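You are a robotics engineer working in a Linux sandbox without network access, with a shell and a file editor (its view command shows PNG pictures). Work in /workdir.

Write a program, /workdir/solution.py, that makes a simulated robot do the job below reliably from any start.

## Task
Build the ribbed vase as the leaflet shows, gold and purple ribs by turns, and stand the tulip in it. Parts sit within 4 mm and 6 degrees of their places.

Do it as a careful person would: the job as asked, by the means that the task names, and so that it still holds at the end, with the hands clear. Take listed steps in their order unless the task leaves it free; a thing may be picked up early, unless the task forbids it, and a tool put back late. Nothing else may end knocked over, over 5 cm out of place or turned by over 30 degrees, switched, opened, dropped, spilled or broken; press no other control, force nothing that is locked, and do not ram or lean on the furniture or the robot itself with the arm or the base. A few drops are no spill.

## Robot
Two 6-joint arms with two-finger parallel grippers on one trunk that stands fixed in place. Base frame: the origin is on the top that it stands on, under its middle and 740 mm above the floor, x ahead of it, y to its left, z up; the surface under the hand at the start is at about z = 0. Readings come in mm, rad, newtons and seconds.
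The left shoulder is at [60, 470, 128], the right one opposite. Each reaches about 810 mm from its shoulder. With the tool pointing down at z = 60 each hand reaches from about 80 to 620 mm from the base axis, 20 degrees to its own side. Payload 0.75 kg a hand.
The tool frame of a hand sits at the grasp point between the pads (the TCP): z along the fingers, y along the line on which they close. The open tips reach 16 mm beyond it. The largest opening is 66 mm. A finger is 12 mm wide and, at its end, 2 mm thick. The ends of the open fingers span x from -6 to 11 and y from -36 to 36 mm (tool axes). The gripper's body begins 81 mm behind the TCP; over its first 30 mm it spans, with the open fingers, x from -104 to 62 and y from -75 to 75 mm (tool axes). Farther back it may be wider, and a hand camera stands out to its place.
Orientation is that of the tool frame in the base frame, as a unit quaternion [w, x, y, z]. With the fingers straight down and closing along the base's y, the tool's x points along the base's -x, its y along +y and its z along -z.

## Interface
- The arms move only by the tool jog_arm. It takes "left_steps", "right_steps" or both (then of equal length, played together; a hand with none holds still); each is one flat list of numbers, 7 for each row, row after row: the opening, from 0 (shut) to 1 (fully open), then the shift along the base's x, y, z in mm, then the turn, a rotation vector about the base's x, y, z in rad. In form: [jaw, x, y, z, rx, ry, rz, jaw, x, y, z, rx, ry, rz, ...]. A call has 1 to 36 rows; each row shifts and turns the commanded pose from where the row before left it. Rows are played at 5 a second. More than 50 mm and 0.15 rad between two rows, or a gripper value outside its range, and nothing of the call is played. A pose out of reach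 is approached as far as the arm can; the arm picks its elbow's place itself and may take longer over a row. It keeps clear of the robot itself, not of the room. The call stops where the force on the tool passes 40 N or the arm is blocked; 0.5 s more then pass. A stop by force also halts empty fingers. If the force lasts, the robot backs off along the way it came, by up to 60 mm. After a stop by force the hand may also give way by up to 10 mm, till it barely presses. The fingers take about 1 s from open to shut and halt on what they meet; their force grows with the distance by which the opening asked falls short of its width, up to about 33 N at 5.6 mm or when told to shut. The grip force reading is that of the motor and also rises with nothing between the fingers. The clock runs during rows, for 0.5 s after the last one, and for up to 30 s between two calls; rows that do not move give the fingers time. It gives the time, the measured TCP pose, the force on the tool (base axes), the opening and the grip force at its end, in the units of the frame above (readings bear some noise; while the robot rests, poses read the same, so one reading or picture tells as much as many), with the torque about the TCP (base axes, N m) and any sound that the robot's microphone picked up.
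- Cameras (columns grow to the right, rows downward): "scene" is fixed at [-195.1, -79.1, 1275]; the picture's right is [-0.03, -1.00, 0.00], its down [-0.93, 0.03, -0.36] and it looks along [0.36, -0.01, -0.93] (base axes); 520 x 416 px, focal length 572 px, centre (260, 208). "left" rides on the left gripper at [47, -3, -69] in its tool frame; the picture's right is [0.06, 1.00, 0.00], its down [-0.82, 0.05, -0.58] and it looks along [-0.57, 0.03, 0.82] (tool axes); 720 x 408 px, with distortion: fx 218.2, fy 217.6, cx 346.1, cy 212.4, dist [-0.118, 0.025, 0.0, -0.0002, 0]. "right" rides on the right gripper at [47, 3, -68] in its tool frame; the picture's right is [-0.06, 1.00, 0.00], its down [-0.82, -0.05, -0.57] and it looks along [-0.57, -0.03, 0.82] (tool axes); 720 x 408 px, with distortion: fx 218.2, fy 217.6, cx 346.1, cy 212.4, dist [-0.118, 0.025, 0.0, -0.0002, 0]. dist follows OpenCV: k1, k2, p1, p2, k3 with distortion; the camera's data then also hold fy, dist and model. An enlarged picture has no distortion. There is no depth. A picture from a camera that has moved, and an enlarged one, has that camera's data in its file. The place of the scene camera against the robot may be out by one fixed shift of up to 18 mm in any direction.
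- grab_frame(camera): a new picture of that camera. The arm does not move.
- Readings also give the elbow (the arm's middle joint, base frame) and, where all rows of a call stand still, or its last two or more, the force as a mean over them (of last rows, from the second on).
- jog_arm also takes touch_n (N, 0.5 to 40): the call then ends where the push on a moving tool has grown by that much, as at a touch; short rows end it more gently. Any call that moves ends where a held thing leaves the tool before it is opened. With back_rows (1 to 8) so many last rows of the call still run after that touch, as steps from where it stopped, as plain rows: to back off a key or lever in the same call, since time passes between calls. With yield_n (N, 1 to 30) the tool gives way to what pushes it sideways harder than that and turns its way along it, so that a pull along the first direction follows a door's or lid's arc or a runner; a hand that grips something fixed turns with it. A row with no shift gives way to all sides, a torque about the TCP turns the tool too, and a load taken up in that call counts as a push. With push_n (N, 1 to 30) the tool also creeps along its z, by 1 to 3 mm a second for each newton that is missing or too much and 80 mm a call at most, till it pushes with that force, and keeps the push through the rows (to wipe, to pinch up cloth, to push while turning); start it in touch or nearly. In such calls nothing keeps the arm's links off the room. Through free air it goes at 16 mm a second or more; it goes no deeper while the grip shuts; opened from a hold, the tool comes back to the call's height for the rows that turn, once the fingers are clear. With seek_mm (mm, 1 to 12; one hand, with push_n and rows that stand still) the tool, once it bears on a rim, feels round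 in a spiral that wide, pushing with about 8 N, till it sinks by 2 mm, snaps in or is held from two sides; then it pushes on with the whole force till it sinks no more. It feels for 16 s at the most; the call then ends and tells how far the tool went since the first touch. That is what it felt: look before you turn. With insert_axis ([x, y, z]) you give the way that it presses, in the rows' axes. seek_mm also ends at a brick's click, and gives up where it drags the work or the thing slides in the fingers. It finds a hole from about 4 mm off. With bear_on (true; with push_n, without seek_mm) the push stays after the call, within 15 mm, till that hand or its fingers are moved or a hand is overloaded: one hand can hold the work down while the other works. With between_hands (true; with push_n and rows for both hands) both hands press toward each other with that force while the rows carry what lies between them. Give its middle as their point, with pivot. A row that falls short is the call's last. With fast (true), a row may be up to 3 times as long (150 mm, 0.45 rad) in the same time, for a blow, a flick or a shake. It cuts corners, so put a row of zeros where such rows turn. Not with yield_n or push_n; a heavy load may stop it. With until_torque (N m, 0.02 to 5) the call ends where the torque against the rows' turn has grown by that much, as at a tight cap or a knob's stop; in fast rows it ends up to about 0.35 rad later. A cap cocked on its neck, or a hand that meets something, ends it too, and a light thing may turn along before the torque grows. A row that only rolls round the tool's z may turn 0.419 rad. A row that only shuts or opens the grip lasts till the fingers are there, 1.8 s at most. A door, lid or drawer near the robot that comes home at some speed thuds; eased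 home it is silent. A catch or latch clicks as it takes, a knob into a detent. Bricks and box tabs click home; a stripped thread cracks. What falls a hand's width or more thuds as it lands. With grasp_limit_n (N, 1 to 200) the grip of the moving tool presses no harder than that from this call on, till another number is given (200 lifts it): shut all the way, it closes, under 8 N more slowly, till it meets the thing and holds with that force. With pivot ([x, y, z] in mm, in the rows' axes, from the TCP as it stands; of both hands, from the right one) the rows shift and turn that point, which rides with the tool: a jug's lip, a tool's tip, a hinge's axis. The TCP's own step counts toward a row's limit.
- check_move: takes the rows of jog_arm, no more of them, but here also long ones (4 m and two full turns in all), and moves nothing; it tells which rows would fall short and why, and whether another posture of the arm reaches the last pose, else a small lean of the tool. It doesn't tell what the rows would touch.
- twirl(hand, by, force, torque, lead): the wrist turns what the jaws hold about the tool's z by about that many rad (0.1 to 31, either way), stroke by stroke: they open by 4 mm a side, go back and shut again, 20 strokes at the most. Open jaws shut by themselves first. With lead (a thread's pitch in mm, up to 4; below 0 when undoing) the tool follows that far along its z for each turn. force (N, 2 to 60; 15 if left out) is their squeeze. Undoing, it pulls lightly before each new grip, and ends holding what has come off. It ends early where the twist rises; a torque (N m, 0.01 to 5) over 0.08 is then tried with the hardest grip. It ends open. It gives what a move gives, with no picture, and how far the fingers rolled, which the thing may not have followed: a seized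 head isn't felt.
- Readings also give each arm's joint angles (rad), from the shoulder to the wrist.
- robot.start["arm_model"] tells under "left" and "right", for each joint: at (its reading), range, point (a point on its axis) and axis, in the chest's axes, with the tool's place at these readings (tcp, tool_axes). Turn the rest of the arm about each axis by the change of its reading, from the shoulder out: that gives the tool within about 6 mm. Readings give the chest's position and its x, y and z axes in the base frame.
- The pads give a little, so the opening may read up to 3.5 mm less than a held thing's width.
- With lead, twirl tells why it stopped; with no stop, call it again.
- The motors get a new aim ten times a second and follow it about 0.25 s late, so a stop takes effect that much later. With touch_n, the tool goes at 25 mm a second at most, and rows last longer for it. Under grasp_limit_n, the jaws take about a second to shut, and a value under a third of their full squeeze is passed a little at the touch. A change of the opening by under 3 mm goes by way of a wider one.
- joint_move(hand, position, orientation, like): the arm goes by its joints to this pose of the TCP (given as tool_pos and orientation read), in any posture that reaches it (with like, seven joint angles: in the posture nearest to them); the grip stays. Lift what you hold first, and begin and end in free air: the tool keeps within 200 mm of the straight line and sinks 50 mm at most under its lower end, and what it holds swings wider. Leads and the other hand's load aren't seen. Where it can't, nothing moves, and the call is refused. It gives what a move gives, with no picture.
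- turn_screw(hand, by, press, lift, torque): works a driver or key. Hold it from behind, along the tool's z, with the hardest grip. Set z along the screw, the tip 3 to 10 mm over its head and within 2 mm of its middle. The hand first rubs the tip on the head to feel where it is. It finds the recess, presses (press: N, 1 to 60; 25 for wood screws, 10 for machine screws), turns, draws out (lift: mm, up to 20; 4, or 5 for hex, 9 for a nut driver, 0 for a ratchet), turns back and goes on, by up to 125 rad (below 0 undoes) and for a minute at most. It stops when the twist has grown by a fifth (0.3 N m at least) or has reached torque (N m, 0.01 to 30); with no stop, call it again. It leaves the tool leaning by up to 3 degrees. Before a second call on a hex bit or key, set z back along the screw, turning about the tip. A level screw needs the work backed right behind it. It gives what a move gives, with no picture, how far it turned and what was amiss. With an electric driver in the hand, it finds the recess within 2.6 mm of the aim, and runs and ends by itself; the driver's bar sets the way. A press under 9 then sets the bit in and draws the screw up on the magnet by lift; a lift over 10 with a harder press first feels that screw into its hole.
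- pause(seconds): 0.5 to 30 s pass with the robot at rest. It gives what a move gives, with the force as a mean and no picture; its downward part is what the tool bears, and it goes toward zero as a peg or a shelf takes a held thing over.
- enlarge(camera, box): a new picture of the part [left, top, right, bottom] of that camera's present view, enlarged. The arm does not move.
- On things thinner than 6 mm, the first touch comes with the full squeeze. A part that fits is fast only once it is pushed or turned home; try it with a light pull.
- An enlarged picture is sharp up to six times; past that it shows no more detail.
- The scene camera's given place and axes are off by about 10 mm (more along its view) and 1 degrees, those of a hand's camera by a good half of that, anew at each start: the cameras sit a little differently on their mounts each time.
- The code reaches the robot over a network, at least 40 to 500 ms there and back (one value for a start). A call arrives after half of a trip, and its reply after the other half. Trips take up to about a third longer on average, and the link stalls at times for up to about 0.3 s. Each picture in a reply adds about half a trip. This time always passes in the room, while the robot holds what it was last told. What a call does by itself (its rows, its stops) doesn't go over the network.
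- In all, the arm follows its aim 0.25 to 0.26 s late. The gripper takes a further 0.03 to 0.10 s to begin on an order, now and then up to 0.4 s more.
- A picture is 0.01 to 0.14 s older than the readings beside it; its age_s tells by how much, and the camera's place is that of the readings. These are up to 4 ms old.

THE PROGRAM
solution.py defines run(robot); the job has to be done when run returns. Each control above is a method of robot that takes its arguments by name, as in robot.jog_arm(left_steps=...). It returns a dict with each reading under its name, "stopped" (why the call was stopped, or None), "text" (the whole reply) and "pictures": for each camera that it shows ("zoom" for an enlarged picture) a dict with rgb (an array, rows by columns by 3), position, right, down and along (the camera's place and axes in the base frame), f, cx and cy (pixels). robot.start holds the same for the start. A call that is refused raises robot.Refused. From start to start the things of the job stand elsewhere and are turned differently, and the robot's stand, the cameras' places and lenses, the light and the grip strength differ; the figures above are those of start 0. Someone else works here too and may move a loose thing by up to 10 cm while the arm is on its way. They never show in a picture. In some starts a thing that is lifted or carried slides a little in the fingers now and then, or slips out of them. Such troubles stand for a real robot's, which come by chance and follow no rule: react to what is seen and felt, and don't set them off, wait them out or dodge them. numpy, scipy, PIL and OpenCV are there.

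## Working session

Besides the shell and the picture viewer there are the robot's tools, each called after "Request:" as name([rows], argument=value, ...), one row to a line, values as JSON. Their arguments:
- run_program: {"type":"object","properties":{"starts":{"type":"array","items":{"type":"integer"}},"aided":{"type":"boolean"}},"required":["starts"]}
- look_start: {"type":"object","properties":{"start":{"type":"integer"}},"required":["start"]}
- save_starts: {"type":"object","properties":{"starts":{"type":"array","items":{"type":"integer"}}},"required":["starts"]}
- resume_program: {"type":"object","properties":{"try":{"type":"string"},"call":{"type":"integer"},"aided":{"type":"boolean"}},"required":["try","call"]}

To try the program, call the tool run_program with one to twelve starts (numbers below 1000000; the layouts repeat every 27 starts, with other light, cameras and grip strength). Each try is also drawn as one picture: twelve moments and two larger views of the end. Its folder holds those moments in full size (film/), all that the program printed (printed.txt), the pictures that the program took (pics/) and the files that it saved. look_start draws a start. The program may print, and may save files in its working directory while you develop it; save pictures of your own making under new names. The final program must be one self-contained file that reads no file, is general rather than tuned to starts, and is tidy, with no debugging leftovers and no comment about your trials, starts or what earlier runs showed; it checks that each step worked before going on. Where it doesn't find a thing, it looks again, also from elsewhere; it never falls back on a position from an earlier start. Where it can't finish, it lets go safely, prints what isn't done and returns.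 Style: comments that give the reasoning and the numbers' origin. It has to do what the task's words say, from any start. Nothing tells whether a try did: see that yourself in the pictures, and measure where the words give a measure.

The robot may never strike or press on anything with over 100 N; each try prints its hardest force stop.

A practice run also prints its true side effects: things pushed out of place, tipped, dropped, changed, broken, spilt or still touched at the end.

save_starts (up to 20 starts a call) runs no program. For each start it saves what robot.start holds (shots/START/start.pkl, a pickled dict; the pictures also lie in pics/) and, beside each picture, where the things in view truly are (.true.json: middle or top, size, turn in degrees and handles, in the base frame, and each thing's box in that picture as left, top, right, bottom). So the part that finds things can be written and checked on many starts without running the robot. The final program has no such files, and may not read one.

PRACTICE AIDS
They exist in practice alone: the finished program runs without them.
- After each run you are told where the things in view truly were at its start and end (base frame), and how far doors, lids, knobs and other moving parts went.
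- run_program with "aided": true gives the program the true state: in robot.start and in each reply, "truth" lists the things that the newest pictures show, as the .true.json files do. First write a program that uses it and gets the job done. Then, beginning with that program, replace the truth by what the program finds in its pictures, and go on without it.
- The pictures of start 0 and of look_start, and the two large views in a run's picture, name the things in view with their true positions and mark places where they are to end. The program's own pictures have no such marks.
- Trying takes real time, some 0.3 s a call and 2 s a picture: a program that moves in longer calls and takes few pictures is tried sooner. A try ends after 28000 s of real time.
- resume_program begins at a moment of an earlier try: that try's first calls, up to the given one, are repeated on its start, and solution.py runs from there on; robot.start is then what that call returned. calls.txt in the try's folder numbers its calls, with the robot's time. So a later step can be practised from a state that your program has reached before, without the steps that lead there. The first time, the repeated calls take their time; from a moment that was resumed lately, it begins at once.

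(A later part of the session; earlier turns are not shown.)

```bash
cd /workdir && cat src/b_arm.py
```

```text
# -------------------------------------------------------------------- arms

# Two straight edges of an open finger's outline, as the hand camera sees it (tool axes,
# mirrored in y for the other finger): the finger's back, then the far edge of its pad.
FINGER_EDGES = np.array([[[8.2, 37.0, 14.5], [1.6, 63.0, -12.0]],
                         [[-5.1, 34.3, 5.5], [-18.1, 37.9, -30.0]]])
MAX_GAP = 66.0


def finger_edge_points(views, mount):
    """Lines of sight to points on the fingers' edges, each with its edge's two ends."""
    # The fingers are dark in every picture, while what lies behind them is bright in some.
    image = np.log(cv2.GaussianBlur(np.max([v.rgb.max(2) for v in views], 0).astype(np.float32), (0, 0), 0.8) + 10)
    view = views[0]
    ends = np.repeat(np.concatenate([FINGER_EDGES, FINGER_EDGES * [1, -1, 1]]), 12, 0)
    points = ends[:, 0] + np.tile(np.linspace(0, 1, 12), 4)[:, None] * (ends[:, 1] - ends[:, 0])
    outward = unit(np.diff(view.pixels(ends, mount), axis=1)[:, 0])[:, ::-1] * [1, -1]
    outward *= np.repeat([1, -1, -1, 1], 12)[:, None]
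    span = np.arange(-12.0, 12.1, 1.0)
    shifts = np.array(list(itertools.product(span, span, span[::2])))
    uv = view.pixels(points - shifts[:, None], mount)
    contrast = np.minimum(sample(image, uv + 2.5 * outward) - sample(image, uv - 2.5 * outward), 1.0)
    k = np.argmax(contrast.mean(1))
    steps = np.arange(-3.5, 3.6, 0.25)
    rise = np.maximum(np.diff(np.exp(sample(image, uv[k][:, None] + steps[:, None] * outward[:, None])), axis=1), 0) ** 2
    found = uv[k] + (rise @ (steps[1:] - 0.125) / (rise.sum(1) + 1e-9))[:, None] * outward
    good = contrast[k] > 0.35
    return (view.sights(found[good]), ends[good]) if good.mean() > 0.7 else None


class Arm:
    """One arm: its kinematics, the errors of its readings, and its motion.

    "Read" poses are those of the robot's readings, in the base frame. All others are true
    poses in the board's frame."""

    # The error model and how far each part may be out: the base's place and turn on the
    # board, five joints' zero points, their bending under the hand's weight, the camera's seat.
    SPREAD = vec([300, 300, 1.5, 0.1], [0.015, 0.015, 0.05, 0.05, 0.05], [0.002, 0.003, 0.008, 0.008, 0.008],
                 [5, 5, 5], [0.008] * 3)

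    # The motors' stiffness in N m per rad, from how the readings of force and pose go together.
    SERVO = vec(43, 125, 135, 10.4, 37, 30)
    # In rad: half of the dead band that friction gives each joint, and its sag for each unit of _weight.
    BAND = vec(0.004, 0.015, 0.008, 0.005, 0.005, 0.002)
    SAG = vec(0, -0.005, -0.003, 0, 0, 0)

    def __init__(self, link, side):
        self.link, self.side = link, side
        self.sign = 1 if side == "right" else -1
        model = link.state["arm_model"][side]
        points, at = np.array(model["point"]) + link.state["chest position"], model["at"]
        self.shoulder = points[1]
        upper = points[3] - points[1]
        self.lengths = norm(upper), norm(points[5] - points[3]), norm(np.subtract(model["tcp"], model["point"][5]))
        # Joints are counted here by the links' own directions; the upper arm is cranked.
        self.crank = math.atan2(norm(upper[:2]), upper[2]) - at[1]
        self.limits = np.sort([self._joints(r) for r in np.array(model["range"]).T], 0)
        # A nearly straight elbow or wrist makes small moves of the tool into wild ones of the joints.
        self.limits[0, [2, 4]] = 0.3
        self.jaw = 1.0
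        self.last_fix = self.teal = None
        self.errors = np.zeros(len(self.SPREAD))
        self.fixes, self.finger_points = [], None
        self.mounts = [self.read_pose().inv() @ View(link.state["pictures"][side]).read]
        self.read_mount = self.mounts[0]
        # At the start the arm has sunk to about three quarters of its sag.
        self.command = self.joints() + 0.75 * self._sag(self.joints())
        self.bias = np.zeros(6)

    # ---- readings

    def reading(self, name):
        return self.link.state[self.side + "_" + name]

    def read_pose(self):
        w, x, y, z = self.reading("orientation")
        return Pose(self.reading("tool_pos"), Rotation.from_quat([x, y, z, w]).as_matrix())

    def _joints(self, r):
        return vec(self.sign * r[0], r[1] + self.crank, r[3] - self.crank, self.sign * r[4], r[5], self.sign * r[6])

    def joints(self, read=None):
        """The joint angles; the pose is read more finely than they are."""
        coarse = self._joints(self.reading("joint angles"))
        fine = self.inverse(read or self.read_pose())
        return coarse if fine is None or abs(fine - coarse).max() > 0.02 else fine

    def pose(self, q=None):
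        """The tool's true pose; near the last fix on the grid, that fix mends what the model missed."""
        q = self.joints() if q is None else q
        pose = self.true_pose(q)
        if self.last_fix is not None:
            there, mend = self.last_fix
            pose = pose @ Pose().nudged(mend * math.exp(-(self.travel(q, there) / 200) ** 2))
        return pose

    def gap(self):
        return self.reading("finger_gap")

    # ---- kinematics

    def chain(self, q):
        """The tool's read pose, and a point on each joint's axis with that axis."""
        base = turn(EZ * q[0])
        fore = base @ turn(EY * (q[1] + q[2]))
        rolled = fore @ turn(EZ * q[3])
        R = rolled @ turn(EY * q[4]) @ turn(EZ * q[5])
        elbow = self.shoulder + base @ vec(math.sin(q[1]), 0, math.cos(q[1])) * self.lengths[0]
        wrist = elbow + fore[:, 2] * self.lengths[1]
        return (Pose(wrist + R[:, 2] * self.lengths[2], R),
                np.array([self.shoulder, self.shoulder, elbow, wrist, wrist, wrist]),
                np.array([EZ, base[:, 1], base[:, 1], fore[:, 2], rolled[:, 1], R[:, 2]]))

    def inverse(self, read):
        """Joint angles for a read pose, with the elbow up and the wrist bent as at the start; or None."""
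        l1, l2, l3 = self.lengths
        w = read.p - l3 * read.R[:, 2] - self.shoulder
        cos_bend = (w @ w - l1 * l1 - l2 * l2) / (2 * l1 * l2)
        if abs(cos_bend) >= 1:
            return None
        swing, bend = math.atan2(w[1], w[0]), math.acos(cos_bend)
        lean = math.atan2(norm(w[:2]), w[2]) - math.atan2(l2 * math.sin(bend), l1 + l2 * cos_bend)
        M = (turn(EZ * swing) @ turn(EY * (lean + bend))).T @ read.R
        roll, pitch = math.atan2(M[1, 2], M[0, 2]), math.acos(min(max(M[2, 2], -1), 1))
        return np.array([swing, lean, bend, roll, pitch, math.atan2(M[2, 1], -M[2, 0])])

    def _weight(self, q):
        """The pull of the hand's weight on each joint, as a lever in units of 100 mm."""
        tool, points, axes = self.chain(q)
        lever = tool((-15, 0, -110)) - points
        return (axes[:, 1] * lever[:, 0] - axes[:, 0] * lever[:, 1]) / 100

    def joint_errors(self, q, errors):
        return vec(0, errors[4:9] + errors[9:14] * self._weight(q)[1:])

    def base(self, errors=None):
        errors = self.errors if errors is None else errors
        return Pose(errors[:3], turn(EZ * errors[3]))

    def mount(self, errors=None):
        return self.read_mount.nudged((self.errors if errors is None else errors)[14:])

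    def true_pose(self, q, errors=None):
        errors = self.errors if errors is None else errors
        return self.base(errors) @ self.chain(q + self.joint_errors(q, errors))[0]

    def solve(self, pose, margin=0.1):
        """The joint readings at which the tool truly has this pose; None if out of reach."""
        q = self.inverse(self.base().inv() @ pose)
        if q is None:
            return None
        q = q - self.joint_errors(q, self.errors)
        return q if np.all((q > self.limits[0] + margin) & (q < self.limits[1] - margin)) else None

    # ---- calibration

    def learn(self, q, camera, covariance):
        """Refit the error model with one more true pose of the camera."""
        # The model itself holds to about 0.2 mm and 0.03 degrees.
        root = np.linalg.cholesky(np.linalg.inv(covariance + np.diag([0.2 ** 2] * 3 + [0.0005 ** 2] * 3))).T
        if not self.fixes:
            self.errors[:2] += (camera.p - (self.true_pose(q) @ self.mount()).p)[:2]
        self.fixes.append((q, self._weight(q), camera, root))
        self.refit()

    def refit(self):
        for _ in range(3):
            e = self.errors
            H, g = np.diag(self.SPREAD ** -2), -e * self.SPREAD ** -2
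            base, mount = self.base(), self.mount()
            for q, weight, camera, root in self.fixes:
                tool, points, axes = self.chain(q + vec(0, e[4:9] + e[9:14] * weight[1:]))
                tool, points, axes = base @ tool, base(points), axes @ base.R.T
                seen = tool @ mount
                by_joint = np.hstack([np.cross(axes, seen.p - points), axes])[1:].T
                J = root @ np.column_stack([np.eye(6)[:, :3], vec(np.cross(EZ, seen.p - base.p), EZ), by_joint,
                                            by_joint * weight[1:], np.kron(np.eye(2), tool.R)])
                miss = root @ seen.to(camera)
                trust = 1 / math.sqrt(1 + miss @ miss / 12)
                H, g = H + trust * J.T @ J, g + trust * J.T @ miss
            if self.finger_points is not None:
                miss = self._finger_miss(e)
                J = np.stack([(self._finger_miss(e + 1e-4 * d) - miss) / 1e-4 for d in np.eye(len(e))[14:]], 1)
                Jw = J.T / (1 + (miss / 0.4) ** 2)
                H[14:, 14:] += Jw @ J
                g[14:] -= Jw @ miss
            self.errors = e + np.linalg.solve(H, g)

    def _finger_miss(self, errors):
        """How far the finger edges' points lie off the model; a whole edge is good to about 1 px."""
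        sights, ends = self.finger_points
        mount = self.mount(errors)
        normal = unit(np.cross(ends[:, 0] - mount.p, ends[:, 1] - mount.p))
        return (sights @ mount.R.T * normal).sum(1) * 70

    def look(self, box=None, cells=0):
        """Take a picture. Its pose comes from the mat's grid if that shows, else from the model."""
        if box is None:
            view = View(self.link.call("grab_frame", camera=self.side)["pictures"][self.side])
        else:
            view = View(self.link.call("enlarge", camera=self.side, box=box)["pictures"]["zoom"])
        return self.place_view(view, cells)

    def place_view(self, view, cells=0):
        if not self.finger_points and len(self.mounts) < 8:
            self.mounts.append(self.read_pose().inv() @ view.read)
            self.read_mount = self.mounts[0].nudged(np.mean([self.mounts[0].to(m) for m in self.mounts], 0))
        q = self.joints(view.read @ self.read_mount.inv())
        guess = self.true_pose(q) @ self.mount()
        fix = locate_camera(view, guess, cells)
        view.fixed = fix is not None and (cells > 0 or norm(fix[0].p - guess.p) < 7)
        if view.fixed:
            self.learn(q, *fix)
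            # Where the grid says little, as along the line of sight, the model fills in.
            guess, loose = self.true_pose(q) @ self.mount(), np.diag([0.5 ** 2] * 3 + [0.002 ** 2] * 3)
            seen = guess.nudged(loose @ np.linalg.solve(loose + fix[1], guess.to(fix[0])))
            self.last_fix = q, Pose().to(self.true_pose(q).inv() @ seen @ self.mount().inv())
        view.tool, view.teal = self.pose(q), self.teal
        view.pose = view.tool @ self.mount()
        return view

    # ---- motion

    def _sag(self, q):
        """How far the command must lie above the joints to carry the arm's weight."""
        return self.SAG * self._weight(q)

    def anchor(self):
        """Find the command again after a stop has changed it: the motors' torques tell the lag."""
        q = self.joints()
        _, points, axes = self.chain(q)
        lever = (points[3] - points) / 1000
        torques = -(axes * (self.reading("torque") + np.cross(lever, self.reading("wrist_force")))).sum(1)
        self.command = q + self._sag(q) + torques / self.SERVO
        self.bias = np.zeros(6)

    def rows_along(self, path):
        """A row for each set of joint angles, led by what each joint's friction takes.

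        The last rows let the arm come to rest and then take the lead off, or it would creep on."""
        q, commands = self.joints(), []
        for ahead in path:
            # A joint with little way to go is led by less than it needs to slide. It creeps
            # then, which is slow, but hardly feels the noise of the motors' aims.
            way = (ahead - q) * min(len(path), 4)
            lead = self.BAND * (0.65 * np.tanh(way / 0.0015) + 0.3 * np.tanh(way / 0.008))
            commands.append(ahead + self._sag(ahead) + self.bias + lead)
            q = ahead
        commands += [commands[-1]] * 3 + [commands[-1] - lead]
        poses = [self.chain(c)[0] for c in [self.command] + commands]
        self.command = commands[-1]
        return [vec(self.jaw, a.to(b)) for a, b in zip(poses, poses[1:])]

    def follow(self, path, free=True):
        return self.link.follow({self: path}, free)

    def set_jaw(self, gap, **options):
        self.jaw = float(np.clip(gap / MAX_GAP, 0, 1))
        self.link.call("jog_arm", **{self.side + "_steps": [self.jaw, 0, 0, 0, 0, 0, 0] * 2}, **options)

    def sweep(self, corners, speed=32.0):
        """Joint angles, row by row, through these corners; slow at the end, still at each corner."""
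        q, path = self.joints(), []
        for corner in corners:
            count = math.ceil(max(self.travel(q, corner) / speed, abs(corner - q)[1:].sum() / 0.2, 1))
            probe = [self.chain(q + t * (corner - q))[0] for t in np.linspace(0, 1, count + 1)]
            count = math.ceil(count * max(1, *(norm(a.to(b)[3:]) / 0.1 for a, b in zip(probe, probe[1:]))))
            steps = np.cumsum(vec(0.4, np.ones(count), 0.5, 0.2))
            path += [q + t * (corner - q) for t in steps / steps[-1]]
            q = corner
        return path

    @staticmethod
    def travel(q0, q1):
        """About how far the hand moves between two postures, from each joint's lever in mm."""
        return np.linalg.norm((q1 - q0) * vec(520, 480, 400, 260, 260, 110), axis=-1)

    def toward(self, q, goal, point=np.zeros(3)):
        """Joint angles near q for a tool pose, of which this point (tool axes) matters most."""
        for _ in range(4):
            tool, points, axes = self.chain(q + self.joint_errors(q, self.errors))
            base, here = self.base(), self.pose(q)
            J = np.hstack([np.cross(axes, tool(point) - points) @ base.R.T, 60 * axes @ base.R.T]).T
            miss = vec(goal(point) - here(point), 60 * here.to(goal)[3:])
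            q = q + np.linalg.solve(J.T @ J + 10 * np.eye(6), J.T @ miss)
        return q

    def glide(self, goal, speed=10.0, free=True):
        """Take the tool straight to a pose near by; speed is in mm a row."""
        q, here = self.joints(), self.pose()
        step = here.to(goal)
        count = max(1, math.ceil(max(norm(step[:3]), 200 * norm(step[3:])) / speed))
        shares = np.cumsum(vec(np.ones(count), [0.4] * (speed > 4 and count > 1)))
        path = []
        for share in shares / shares[-1]:
            q = self.toward(q, here.nudged(share * step))
            path.append(q)
        return self.follow(path, free)

    def settle(self, goal, point=np.zeros(3), within=0.5, tries=5):
        """Bring a point of the tool to its place in that pose; gives what is still missing."""
        for _ in range(tries):
            if norm((goal(point) - self.pose()(point)) * [1, 1, 0.4]) < within:
                break
            self.glide(goal, 4)
        return goal(point) - self.pose()(point)


class Link:
    """The robot, with its newest readings."""

    def __init__(self, robot):
        self.robot = robot
        self.state = dict(robot.start)

    def call(self, name, **arguments):
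        try:
            reply = getattr(self.robot, name)(**arguments)
        except self.robot.Refused as refusal:
            raise Trouble(f"{name} was refused: {refusal}") from refusal
        self.state.update(reply)
        return reply

    def follow(self, paths, free=True):
        """Move arms along their joint paths together; gives why they were cut short, or None.

        `free` says that they touch nothing, so that what they miss tells of their friction."""
        rows = {arm: arm.rows_along(path) for arm, path in paths.items()}
        count = max(map(len, rows.values()))
        rows = {arm: r + [vec(arm.jaw, np.zeros(6))] * (count - len(r)) for arm, r in rows.items()}
        # Long moves are split so that the last call has the rows that matter.
        for end in range(count % 36 or 36, count + 1, 36):
            reply = self.call("jog_arm", **{arm.side + "_steps": np.ravel(r[max(end - 36, 0):end]).tolist()
                                            for arm, r in rows.items()})
            stopped = reply["stopped"] or ("out of reach" if "out of reach" in reply["text"] else None)
            if stopped:
                for arm in paths:
                    arm.anchor()
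                return stopped
        if free:
            for arm, path in paths.items():
                arm.bias += 0.45 * np.clip(path[-1] - arm.joints(), -0.01, 0.01)
        return None
```

```bash
cd /workdir && cat src/c_world.py
```

```text
# ------------------------------------------------------------------ shapes

FAR = 40.0  # Gaps wider than this are all alike to the planner.


class Shape:
    """A solid made of convex pieces, each given by its corners."""

    def __init__(self, *pieces):
        self.pieces, planes, points = [], [], []
        for piece in pieces:
            hull = ConvexHull(piece)
            self.pieces.append(hull.points[hull.vertices])
            planes.append(np.unique(np.round(hull.equations, 4), axis=0))
            creased = abs(hull.equations[hull.neighbors, :3] - hull.equations[:, None, :3]).max(2) > 0.01
            for face, k in zip(*np.nonzero(creased & (hull.neighbors > np.arange(len(creased))[:, None]))):
                a, b = hull.points[np.delete(hull.simplices[face], k)]
                points.append(np.linspace(a, b, int(norm(b - a) / 9) + 2))
        self.planes, self.starts = np.vstack(planes), np.cumsum([0] + [len(p) for p in planes[:-1]])
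        self.corners, self.points = np.vstack(self.pieces), np.unique(np.round(np.vstack(points), 1), axis=0)
        self.low, self.high = self.corners.min(0), self.corners.max(0)
        self.centre, self.radius = (self.low + self.high) / 2, norm(self.high - self.low) / 2

    def distance(self, points):
        """The least distance of these points from the solid; below zero inside it."""
        points = points[np.all((points > self.low - FAR) & (points < self.high + FAR), 1)]
        heights = points @ self.planes[:, :3].T + self.planes[:, 3]
        return np.maximum.reduceat(heights, self.starts, 1).min(initial=FAR)

    def covers(self, eye, points, grown=0.0, reach=1.0):
        """Which lines from the eye meet the solid within `reach` times the way to their points."""
        rate = (points - eye) @ self.planes[:, :3].T
        at = (grown - self.planes @ vec(eye, 1)) / np.where(abs(rate) < 1e-9, 1e-9, rate)
        enter = np.maximum.reduceat(np.where(rate <= -1e-9, at, 0), self.starts, 1)
        leave = np.minimum.reduceat(np.where(rate > -1e-9, at, reach), self.starts, 1)
        # A piece round the eye is the camera's own housing.
        return np.any((enter > 0) & (enter < np.minimum(leave, reach)), 1)


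def box(xs, ys, zs):
    return np.array(list(itertools.product(xs, ys, zs)), float)


def plate(outline, half):
    return np.array([(x, y, z) for x, z in outline for y in (-half, half)], float)


def lathe(profile, sides=16, facets=None):
    """Corners of a turned piece, set a little out so that its mean radius is the given one."""
    grow = 1 + (math.pi / sides) ** 2 / 3
    return np.array([grow * r * heading(360 * k / sides) + z * EZ for r, z in profile for k in facets or range(sides)])


@functools.cache
def hand_shape(gap):
    """Fingers, rail, camera, drive block and motor in tool axes, as the other hand's camera measures them."""
    sections = (((-1, 9), (0, 2), 15.5), ((-8, 12), (0, 8), 0), ((-17, 17), (2.5, 20), -20),
                ((-25, 25), (4, 26), -35), ((-28, 28), (6, 27), -50), ((-24, 24), (7, 27), -80))
    finger = np.vstack([box(xs, ys, [z]) for xs, ys, z in sections]) + EY * gap / 2
    return Shape(finger, finger * [1, -1, 1], box((-25, 19), (-75, 75), (-98, -80)),
                 box((19, 64), (-20, 20), (-100, -66)), box((-110, -25), (-25, 25), (-138, -93)),
                 box((-40, 25), (-28, 28), (-215, -98)))


FOREARM = Shape(box((-35, 35), (-35, 35), (-300, 15)))


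class Thing:
    def __init__(self, shape, pose=Pose()):
        self.shape, self.pose = shape, pose

    def middle(self):
        return self.pose(self.shape.centre)

    def gap_to(self, others):
        """The clearance from the nearest of these: own edges against their faces, their corners against own."""
        least = FAR
        for other in others:
            seen = other.pose.inv() @ self.pose
            centre = seen(self.shape.centre)
            if norm(centre - np.clip(centre, other.shape.low, other.shape.high)) < self.shape.radius + least:
                least = min(least, other.shape.distance(seen(self.shape.points)),
                            self.shape.distance(seen.inv()(other.shape.corners)))
        return least


def hidden(eye, points, things, grown=1.5):
    covered = np.zeros(len(points), bool)
    for thing in things:
        back = thing.pose.inv()
        covered |= thing.shape.covers(back(eye), back(points), grown)
    return covered


# --------------------------------------------------------------- the parts

# `tool` is the tool's pose in the part's frame; the gaps are those to come in with, of the part
# itself and to let go with; `cost` ranks the ways to hold a part.
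Grasp = namedtuple("Grasp", "tool opening width release cost")

# `face` is what of the shape has the colour; `tip` goes in first; `spins` leave the part looking
# the same; `lying` are the ways it rests on a level surface.
Kind = namedtuple("Kind", "colour shape face tip spins lying grasps")


def pinches(spots, tilts, gaps, frame=np.eye(3)):
    """Grasps at (place, cost) spots; the fingers close along the frame's y and tilt about it."""
    return [Grasp(Pose(place, frame @ about(EY, tilt) @ DOWN @ about(EZ, flip)), *gaps, cost + tilt_cost)
            for place, cost in spots for tilt, tilt_cost in tilts for flip in (0, 180)]


def make_kinds():
    """The kit's parts, measured in enlarged pictures against the mat's grid; z is up in the vase."""
    one, round_ = [Pose()], [Pose(R=about(EZ, a)) for a in range(0, 360, 15)]

    # A rib's origin is over the middle of its tab, with x toward its belly.
    body = plate([(-22.6, 0), (13.9, 0), (22.1, 12), (28.8, 26), (32, 39), (32.6, 51), (30.9, 63), (26.4, 76),
                  (18.8, 88), (8.4, 99), (-5.6, 112), (-22.6, 112)], 2.5)
    horn = plate([(-22.6, 111), (-14.2, 111), (-14.2, 123), (-17.8, 131), (-22, 131)], 2.5)
    tab = plate([(-11, 1), (11, 1), (11, -12), (9.5, -15), (-9.5, -15), (-11, -12)], 2.5)
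    # Held low and right over the tab, a push on the tab does not turn it in the fingers.
    grasps = pinches([((x, 0, h), abs(x) / 4 + (h - 60) / 12) for x in (0, 6) for h in (60, 70, 80, 90)],
                     [(t, abs(t) / 25) for t in range(-45, 46, 15)], (26, 5.5, 17))
    # One that lies flat can only be taken across its width.
    for side in (90, -90):
        grasps += pinches([((5, -0.1 * side * back, 51 + 0.07 * back * 90), 6 + back) for back in (0.6, 0.9)],
                          [(35, 1), (45, 0), (55, 0)], (66, 55, 66), about(EZ, -side))
    flat = [Pose((0, 0, 3), about(EX, a)) for a in (90, -90)]
    rib = Kind(None, Shape(body, horn, tab), Shape(body, horn), -15 * EZ, one, flat, grasps)

    shape = Shape(lathe([(12, 0), (12, 158)]))
    grasps = pinches([((0, 0, 158 - d), 2 - d / 8) for d in (8, 12, 16)],
                     [(30, 0), (45, 0), (60, 0.5), (75, 1.5)], (46, 24, 34))
    tube = Kind("teal", shape, shape, 0 * EZ, round_, [Pose((0, 0, 12), about(EX, 90))], grasps)

    # The fingertips reach 15.5 beyond the TCP and have to stay above the collar's lower face.
    shape = Shape(*(lathe(box((23.5, 29.5), (0, 13), [0])[:, :2], 24, (k, k + 1)) for k in range(24)))
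    grasps = pinches([((0, 0, 17.5), 0), ((0, 0, 19.5), 2)], [(0, 0)], (66, 59, 66))
    grasps += pinches([((0, 0, 17.5), 0), ((0, 0, 19.5), 2)], [(20, 1.5)], (66, 59, 66))
    collar = Kind("yellow", shape, shape, 0 * EZ, round_, one, grasps)

    head = lathe([(17 * math.sin(a), 199 - 23 * math.cos(a)) for a in np.radians(np.arange(15, 180, 25))], 12)
    shape = Shape(lathe([(4, 0), (4, 180)], 8), head)
    grasps = [g._replace(tool=g.tool @ Pose((0, 0, -back)), cost=g.cost + back / 4) for back in (1, 5, 9)
              for g in pinches([((0, 0, h), (164 - h) / 16) for h in (164, 150, 136, 115, 90, 65)],
                               [(70, 0.5), (90, 0)], (26, 8, 22))]
    tulip = Kind("tulip", shape, shape, 0 * EZ, round_, [Pose((0, 0, 4), about(EX, 86.3))], grasps)
    return rib._replace(colour="gold"), rib._replace(colour="purple"), tube, collar, tulip


GOLD, PURPLE, TUBE, COLLAR, TULIP = make_kinds()

# A place for a part: its pose there, the heights over it at which the part enters something
# narrow, the offset from which it sets out, and the heights from which it may be let go.
Seat = namedtuple("Seat", "name pose entries gate drops", defaults=[(0,)])


class Part(Thing):
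    def __init__(self, name, kind, seat=None):
        super().__init__(kind.shape, seat and seat.pose)
        self.name, self.kind, self.seat = name, kind, seat
        self.doubt, self.last_seen = seat is None, np.zeros(3)


def rack_seat(y, yaw):
    return Seat(f"rack {y}", Pose((-30, y, 26), about(EZ, yaw)), [15], vec(0, 0, 32))


RACK_PLACES = (135, 190, 245, -135, -190, -245)
SLOT_RADIUS = 36.2
SLOT_ANGLES = range(30, 360, 60)
HOLDER = Seat("holder", Pose((100, 150, BOARD_Z)), [30], vec(0, 0, 48))
FLOOR = [Thing(Shape(box((-500, 700), (-800, 800), (-20, 0)))), Thing(Shape(box(BOARD_BOX[:2], BOARD_BOX[2:], (0, BOARD_Z))))]
FIXTURES = [Thing(Shape(piece)) for piece in (
    box((-52, -8), (122, 258), (0, 26)), box((-52, -8), (-258, -122), (0, 26)),  # racks
    box((79, 121), (129, 171), (0, 38)), box((82, 118), (-158, -122), (0, 43)))]  # the tube's and the tulip's holders
FIXTURES.append(Thing(Shape(*(box((64, 76), (-15, 15), (0, 22)) @ about(EZ, a) for a in (45, 135, 225, 315)))))
FOOT = Shape(lathe([(FOOT_R, -22), (FOOT_R, 0)]))
FOOT_HOLES = Shape(lathe([(12.4, -0.1), (12.4, 0)], 24),
                   *(box((24.95, 47.45), (-2.75, 2.75), (-0.1, 0)) @ about(EZ, a).T for a in SLOT_ANGLES))
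# The leaflet leans back by 30 degrees from its lower edge; it is taken to be wider than the board.
LEAFLET = Shape(plate([(0, 0), (195, 0), (155, 268)], 380))
# The camera's pole and the arms' stands, in the base frame.
STANDS = Shape(lathe([(52, 0), (52, 25)]), lathe([(25, 0), (25, 1000)], 8),
               *(lathe([(108, 0), (108, 30), (75, 80)], 8) + (60, y, 0) for y in (470, -470)))


# ------------------------------------------------------------------- paths

def limb(arm, q, gap):
    """An arm's hand and forearm at these joint angles."""
    tool, points, axes = arm.chain(q + arm.joint_errors(q, arm.errors))
    fore = Pose(points[3], np.column_stack([np.cross(axes[2], axes[3]), axes[2], axes[3]]))
    return [Thing(hand_shape(round(gap)), arm.base() @ tool), Thing(FOREARM, arm.base() @ fore)]


def route(arm, goal, clearance, margin=14.0):
    """Corners of a short joint path to the goal that keeps its distance from everything; or None.

    Random postures round the direct way are joined up, and only those legs are checked that
    the shortest way through them would use."""
    start, rng = arm.joints(), np.random.default_rng(0)
    nodes, ends = [start, goal], [(q, clearance(q) - 1.5) for q in (start, goal)]

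    def spare(q):
        # Next to a tight start or goal, less than the margin has to do.
        return clearance(q) - min(margin, *(gap + 0.15 * arm.travel(q, end) for end, gap in ends))

    @functools.cache
    def is_free(i, j):
        length, done = arm.travel(nodes[i], nodes[j]), 3.0
        while done < length:
            room = spare(nodes[i] + (nodes[j] - nodes[i]) * done / length)
            if room < 0:
                return False
            done += max(4.0, 0.7 * room)
        return True

    blocked = set()
    for scatter in (0, 0.6, 1.0, 1.5, 0):
        while True:
            cost = arm.travel(np.array(nodes)[:, None], np.array(nodes)) + 30
            for i, j in blocked:
                cost[i, j] = cost[j, i] = 0
            before = dijkstra(cost, indices=1, return_predecessors=True)[1]
            if before[0] < 0:
                break
            way = [0]
            while way[-1] != 1:
                way.append(int(before[way[-1]]))
            bad = next((leg for leg in zip(way, way[1:]) if not is_free(*sorted(leg))), None)
            if bad is None:
                return [nodes[i] for i in way[1:]]
            blocked.add(bad)
        if scatter:
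            tools = [arm.true_pose(start + np.clip(rng.uniform(-0.4, 1.4), 0, 1) * (goal - start)).nudged(
                scatter * vec(rng.normal(0, 45, 2), rng.uniform(-20, 130), rng.normal(0, 0.1, 3))) for _ in range(25)]
        else:
            # Mostly it does to rise at both ends, leaning toward the shoulder where reach runs out.
            tools = [tool.shifted(unit(arm.base()(arm.shoulder) - tool.p)[:2] * inward, rise)
                     for tool in (arm.true_pose(q) for q in (start, (start + goal) / 2, goal))
                     for rise, inward in ((50, 0), (110, 0), (150, 0), (110, 60), (160, 110))]
        nodes += [q for q in map(arm.solve, tools) if q is not None and spare(q) > 2]
    return None
```

```bash
cd /workdir && cat src/d_see.py
```

```text
# ------------------------------------------------------------------ seeing

def ramp(value, zero, one):
    return np.clip((value - zero) / (one - zero), 0, 1)


def likeness(view, colour):
    """How much each pixel has a part's colour, from 0 to 1.

    Colours are taken against the mat's in the same camera, which cancels its cast and brightness."""
    g = view.log_colours(0.8) - view.teal
    red, blue, light = g[..., 0] - g[..., 1], g[..., 2] - g[..., 1], g[..., 1]
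    if colour == "purple":
        return ramp(red, 0.35, 0.6) * ramp(blue, 0.05, 0.3)
    if colour == "gold":
        return ramp(red, 0.3, 0.5) * ramp(blue, -0.42, -0.68) * ramp(light, 0.6, 0.3)
    if colour == "yellow":
        return ramp(red, 0.25, 0.42) * ramp(blue, -0.32, -0.58)
    if colour == "teal":
        return ramp(red, 0.33, 0.17) * ramp(light, -1.6, -1.1)
    if colour == "tulip":
        return np.maximum(ramp(red, 0.3, 0.1) * ramp(blue, -0.14, -0.32), ramp(red, 0.75, 1.0) * ramp(blue, -0.3, -0.12))
    if colour == "paper":
        return ramp(blue, -0.2, -0.06) * ramp(light, 0.2, 0.5)
    return ramp(light, np.percentile(light, 90) - 0.1, np.percentile(light, 90) - 0.5)


def filled(like, size):
    """A likeness without its holes of under `size` pixels across: the ribs are set with bits of mirror."""
    _, labels, stats, _ = cv2.connectedComponentsWithStats((like < 0.4).astype(np.uint8), connectivity=4)
    small = stats[:, 2:4].max(1) < size
    small[0] = False
    return np.maximum(like, ndi.binary_dilation(small[labels]))


def outline(shape, eye, spacing=3.0):
    """Points on a shape's outline as seen from the eye, each with the direction out of it."""
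    ahead = unit(shape.centre - eye)
    across = np.linalg.svd(ahead[None])[2][1:]
    points, outward = [], []
    for piece in shape.pieces:
        flat = (piece - eye) @ across.T / np.maximum((piece - eye) @ ahead, 1)[:, None]
        ring = piece[cv2.convexHull(1000 * flat.astype(np.float32), returnPoints=False)[:, 0]]
        edges = np.roll(ring, -1, 0) - ring
        normals = unit(np.cross(edges, ring - eye))
        normals *= np.sign(((ring - piece.mean(0)) * normals).sum(1))[:, None]
        counts = np.round(np.linalg.norm(np.cross(edges, ahead), axis=1) / spacing + 0.2).astype(int)
        shares = np.hstack([(np.arange(n) + 0.5) / max(n, 1) for n in counts])
        points.append(np.repeat(ring, counts, 0) + np.repeat(edges, counts, 0) * shares[:, None])
        outward.append(np.repeat(normals, counts, 0))
    points, outward = np.vstack(points), np.vstack(outward)
    keep = ~shape.covers(eye, points + 0.8 * outward, reach=9.0)
    return points[keep], outward[keep]


def edges_near(view, like, pose, shape, reach):
    """The visible points of an outline, and for each how far out the picture's edge lies and how clear it is."""
    points, outward = outline(shape, pose.inv()(view.pose.p))
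    points, outward = pose(points), outward @ pose.R.T
    keep = view.shows(view.pixels(points), 5) & ~hidden(view.pose.p, points, view.blockers)
    keep &= (points - view.pose.p) @ view.pose.R[:, 2] > 0.35 * np.linalg.norm(points - view.pose.p, axis=1)
    points, outward = points[keep], outward[keep]
    pixel = norm(pose(shape.centre) - view.pose.p) / view.f[0]
    step = max(0.5 * pixel, reach / 30)
    width = max(2, round(max(1.5, 2 * pixel) / step))
    offsets = step * np.arange(-(n := round(reach / step) + width + 1), n + 1)
    sums = np.cumsum(sample(like, view.pixels(points[:, None] + offsets[:, None] * outward[:, None])), 1) / width
    drop = 2 * sums[:, width:-width] - sums[:, :-2 * width] - sums[:, 2 * width:]
    offsets = offsets[width:-width] + step / 2
    best = np.argmax((drop - 0.25 * (offsets / reach) ** 2)[:, 1:-1], 1) + 1
    left, top, right = (drop[np.arange(len(best)), best + k] for k in (-1, 0, 1))
    shift = np.clip(0.5 * (right - left) / np.maximum(2 * top - left - right, 1e-6), -1, 1)
    return points, outward, offsets[best] + step * shift, ramp(top, 0.15, 0.5), pixel


def fit(views, colour, shape, guess, spread, pivot=None):
    """The pose at which a shape's outline lies on the edges of its colour, and the share of it that does.

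    `spread` says how far the guess may be out, in mm along and degrees about the axes of the
    `pivot` frame; without one, those of the board at the shape's middle."""
    spread = vec(spread[:3], np.radians(spread[3:]))
    frame = start = pivot or Pose(guess(shape.centre))
    offset, axes = start.inv() @ guess, np.kron(np.eye(2), start.R)
    prior = axes @ np.diag(spread ** -2) @ axes.T
    likes = [likeness(view, colour) for view in views]
    if colour in ("gold", "purple"):
        likes = [filled(like, 16 * view.f[0] / norm(start.p - view.pose.p)) for view, like in zip(views, likes)]
    wide = min(2 * norm(spread[:3]) + norm(spread[3:]) * shape.radius, 14.0)
    for reach in np.maximum(wide * vec(1, 1, 0.7, 0.5, 0.3, 0.2, 0.1, 0), 2.0):
        found = [edges_near(view, like, frame @ offset, shape, reach) for view, like in zip(views, likes)]
        points, outward, miss, clear = (np.concatenate([f[k] for f in found]) for k in range(4))
        pixel = np.concatenate([np.full(len(f[0]), f[4]) for f in found])
        J = np.hstack([outward, np.cross(points - frame.p, outward)])
        step, drift = np.zeros(6), start.to(frame)
        for width in reach * vec(1, 0.5, 0.25):
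            # Neighbouring points share their errors, so each counts as three times less sure than it is.
            Jw = J.T * clear / (9 * (0.06 + 0.1 * pixel ** 2)) / (1 + ((miss - J @ step) / (width + 0.5 * pixel)) ** 2) ** 2
            step = np.linalg.solve(Jw @ J + prior, Jw @ miss - prior @ drift)
        frame = frame.nudged(step)
    agree = (clear > 0.5) & (abs(miss - J @ step) < 0.8 + pixel)
    return frame @ offset, agree.sum() / max(len(agree), 40)


def lying_guesses(view, kind):
    """Poses on the table at which the part's shadow from above best matches its colour, best first."""
    cell, span = 2.0, np.arange(-260.0, 261.0, 2.0)
    ground = np.stack(np.meshgrid(span, span, indexing="ij"), -1)
    ground = np.concatenate([ground + view.pose.p[:2], np.full_like(ground[..., :1], 14.0)], -1)
    uv = view.pixels(ground)
    like = sample(likeness(view, kind.colour), uv) * view.shows(uv)
    like[unit(ground - view.pose.p) @ view.pose.R[:, 2] < 0.4] = 0
    rows, cols = np.nonzero(like > 0.1)
    known = hidden(view.pose.p, ground[rows, cols], view.blockers, 2.0)
    like[rows[known], cols[known]] = 0
    half, guesses = int(kind.shape.radius / cell) + 6, []
    for lying, yaw in itertools.product(kind.lying, [0] if kind is COLLAR else range(0, 360, 6)):
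        pose = Pose(R=about(EZ, yaw)) @ lying
        pose = pose.shifted(-pose(kind.shape.centre)[:2], 0)
        mask = np.zeros((2 * half + 1, 2 * half + 1), np.float32)
        for piece in kind.face.pieces:
            cv2.fillConvexPoly(mask, cv2.convexHull(np.round(pose(piece)[:, 1::-1] / cell + half).astype(np.int32)), 1)
        rim = cv2.dilate(mask, np.ones((9, 9))) - cv2.dilate(mask, np.ones((3, 3)))
        score = cv2.filter2D(like.astype(np.float32), -1, mask / mask.sum() - rim / rim.sum(), borderType=cv2.BORDER_CONSTANT)
        spot = ground[np.unravel_index(np.argmax(score), score.shape)]
        on_mat = BOARD_BOX[0] < spot[0] < BOARD_BOX[1] and BOARD_BOX[2] < spot[1] < BOARD_BOX[3]
        guesses.append((score.max(), pose.shifted(spot[:2], BOARD_Z if on_mat else 2)))
    return [pose for score, pose in sorted(guesses, key=lambda g: -g[0])[:3] if score > 0.25]


def leaflet_pose(views):
    """Where the leaflet's lower edge runs: the line beyond the mat at which wood turns to paper."""
    xs, ys, slopes = np.arange(160.0, 260.0), np.arange(-100.0, 81.0, 6.0), np.radians(np.arange(-4.0, 4.1))
    ground = np.stack(np.broadcast_arrays(xs[:, None] - slopes[:, None, None] * ys, ys, 0.0), -1)
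    paper = np.zeros(ground.shape[:2])
    for view in views:
        uv = view.pixels(ground)
        ahead = unit(ground - view.pose.p) @ view.pose.R[:, 2] > 0.4
        paper += (sample(likeness(view, "paper"), uv) * (view.shows(uv) & ahead).all(1, keepdims=True)).mean(2)
    rise = paper[:, 6:] - paper[:, :-6]
    k, i = np.unravel_index(np.argmax(rise), rise.shape)
    # Unseen, it is taken to stand as near as it can: at the mat's edge.
    return Pose((xs[i + 3], 0, 0), turn(EZ * slopes[k])) if rise.max() > 0.5 else Pose((BOARD_BOX[1], 0, 0))
```

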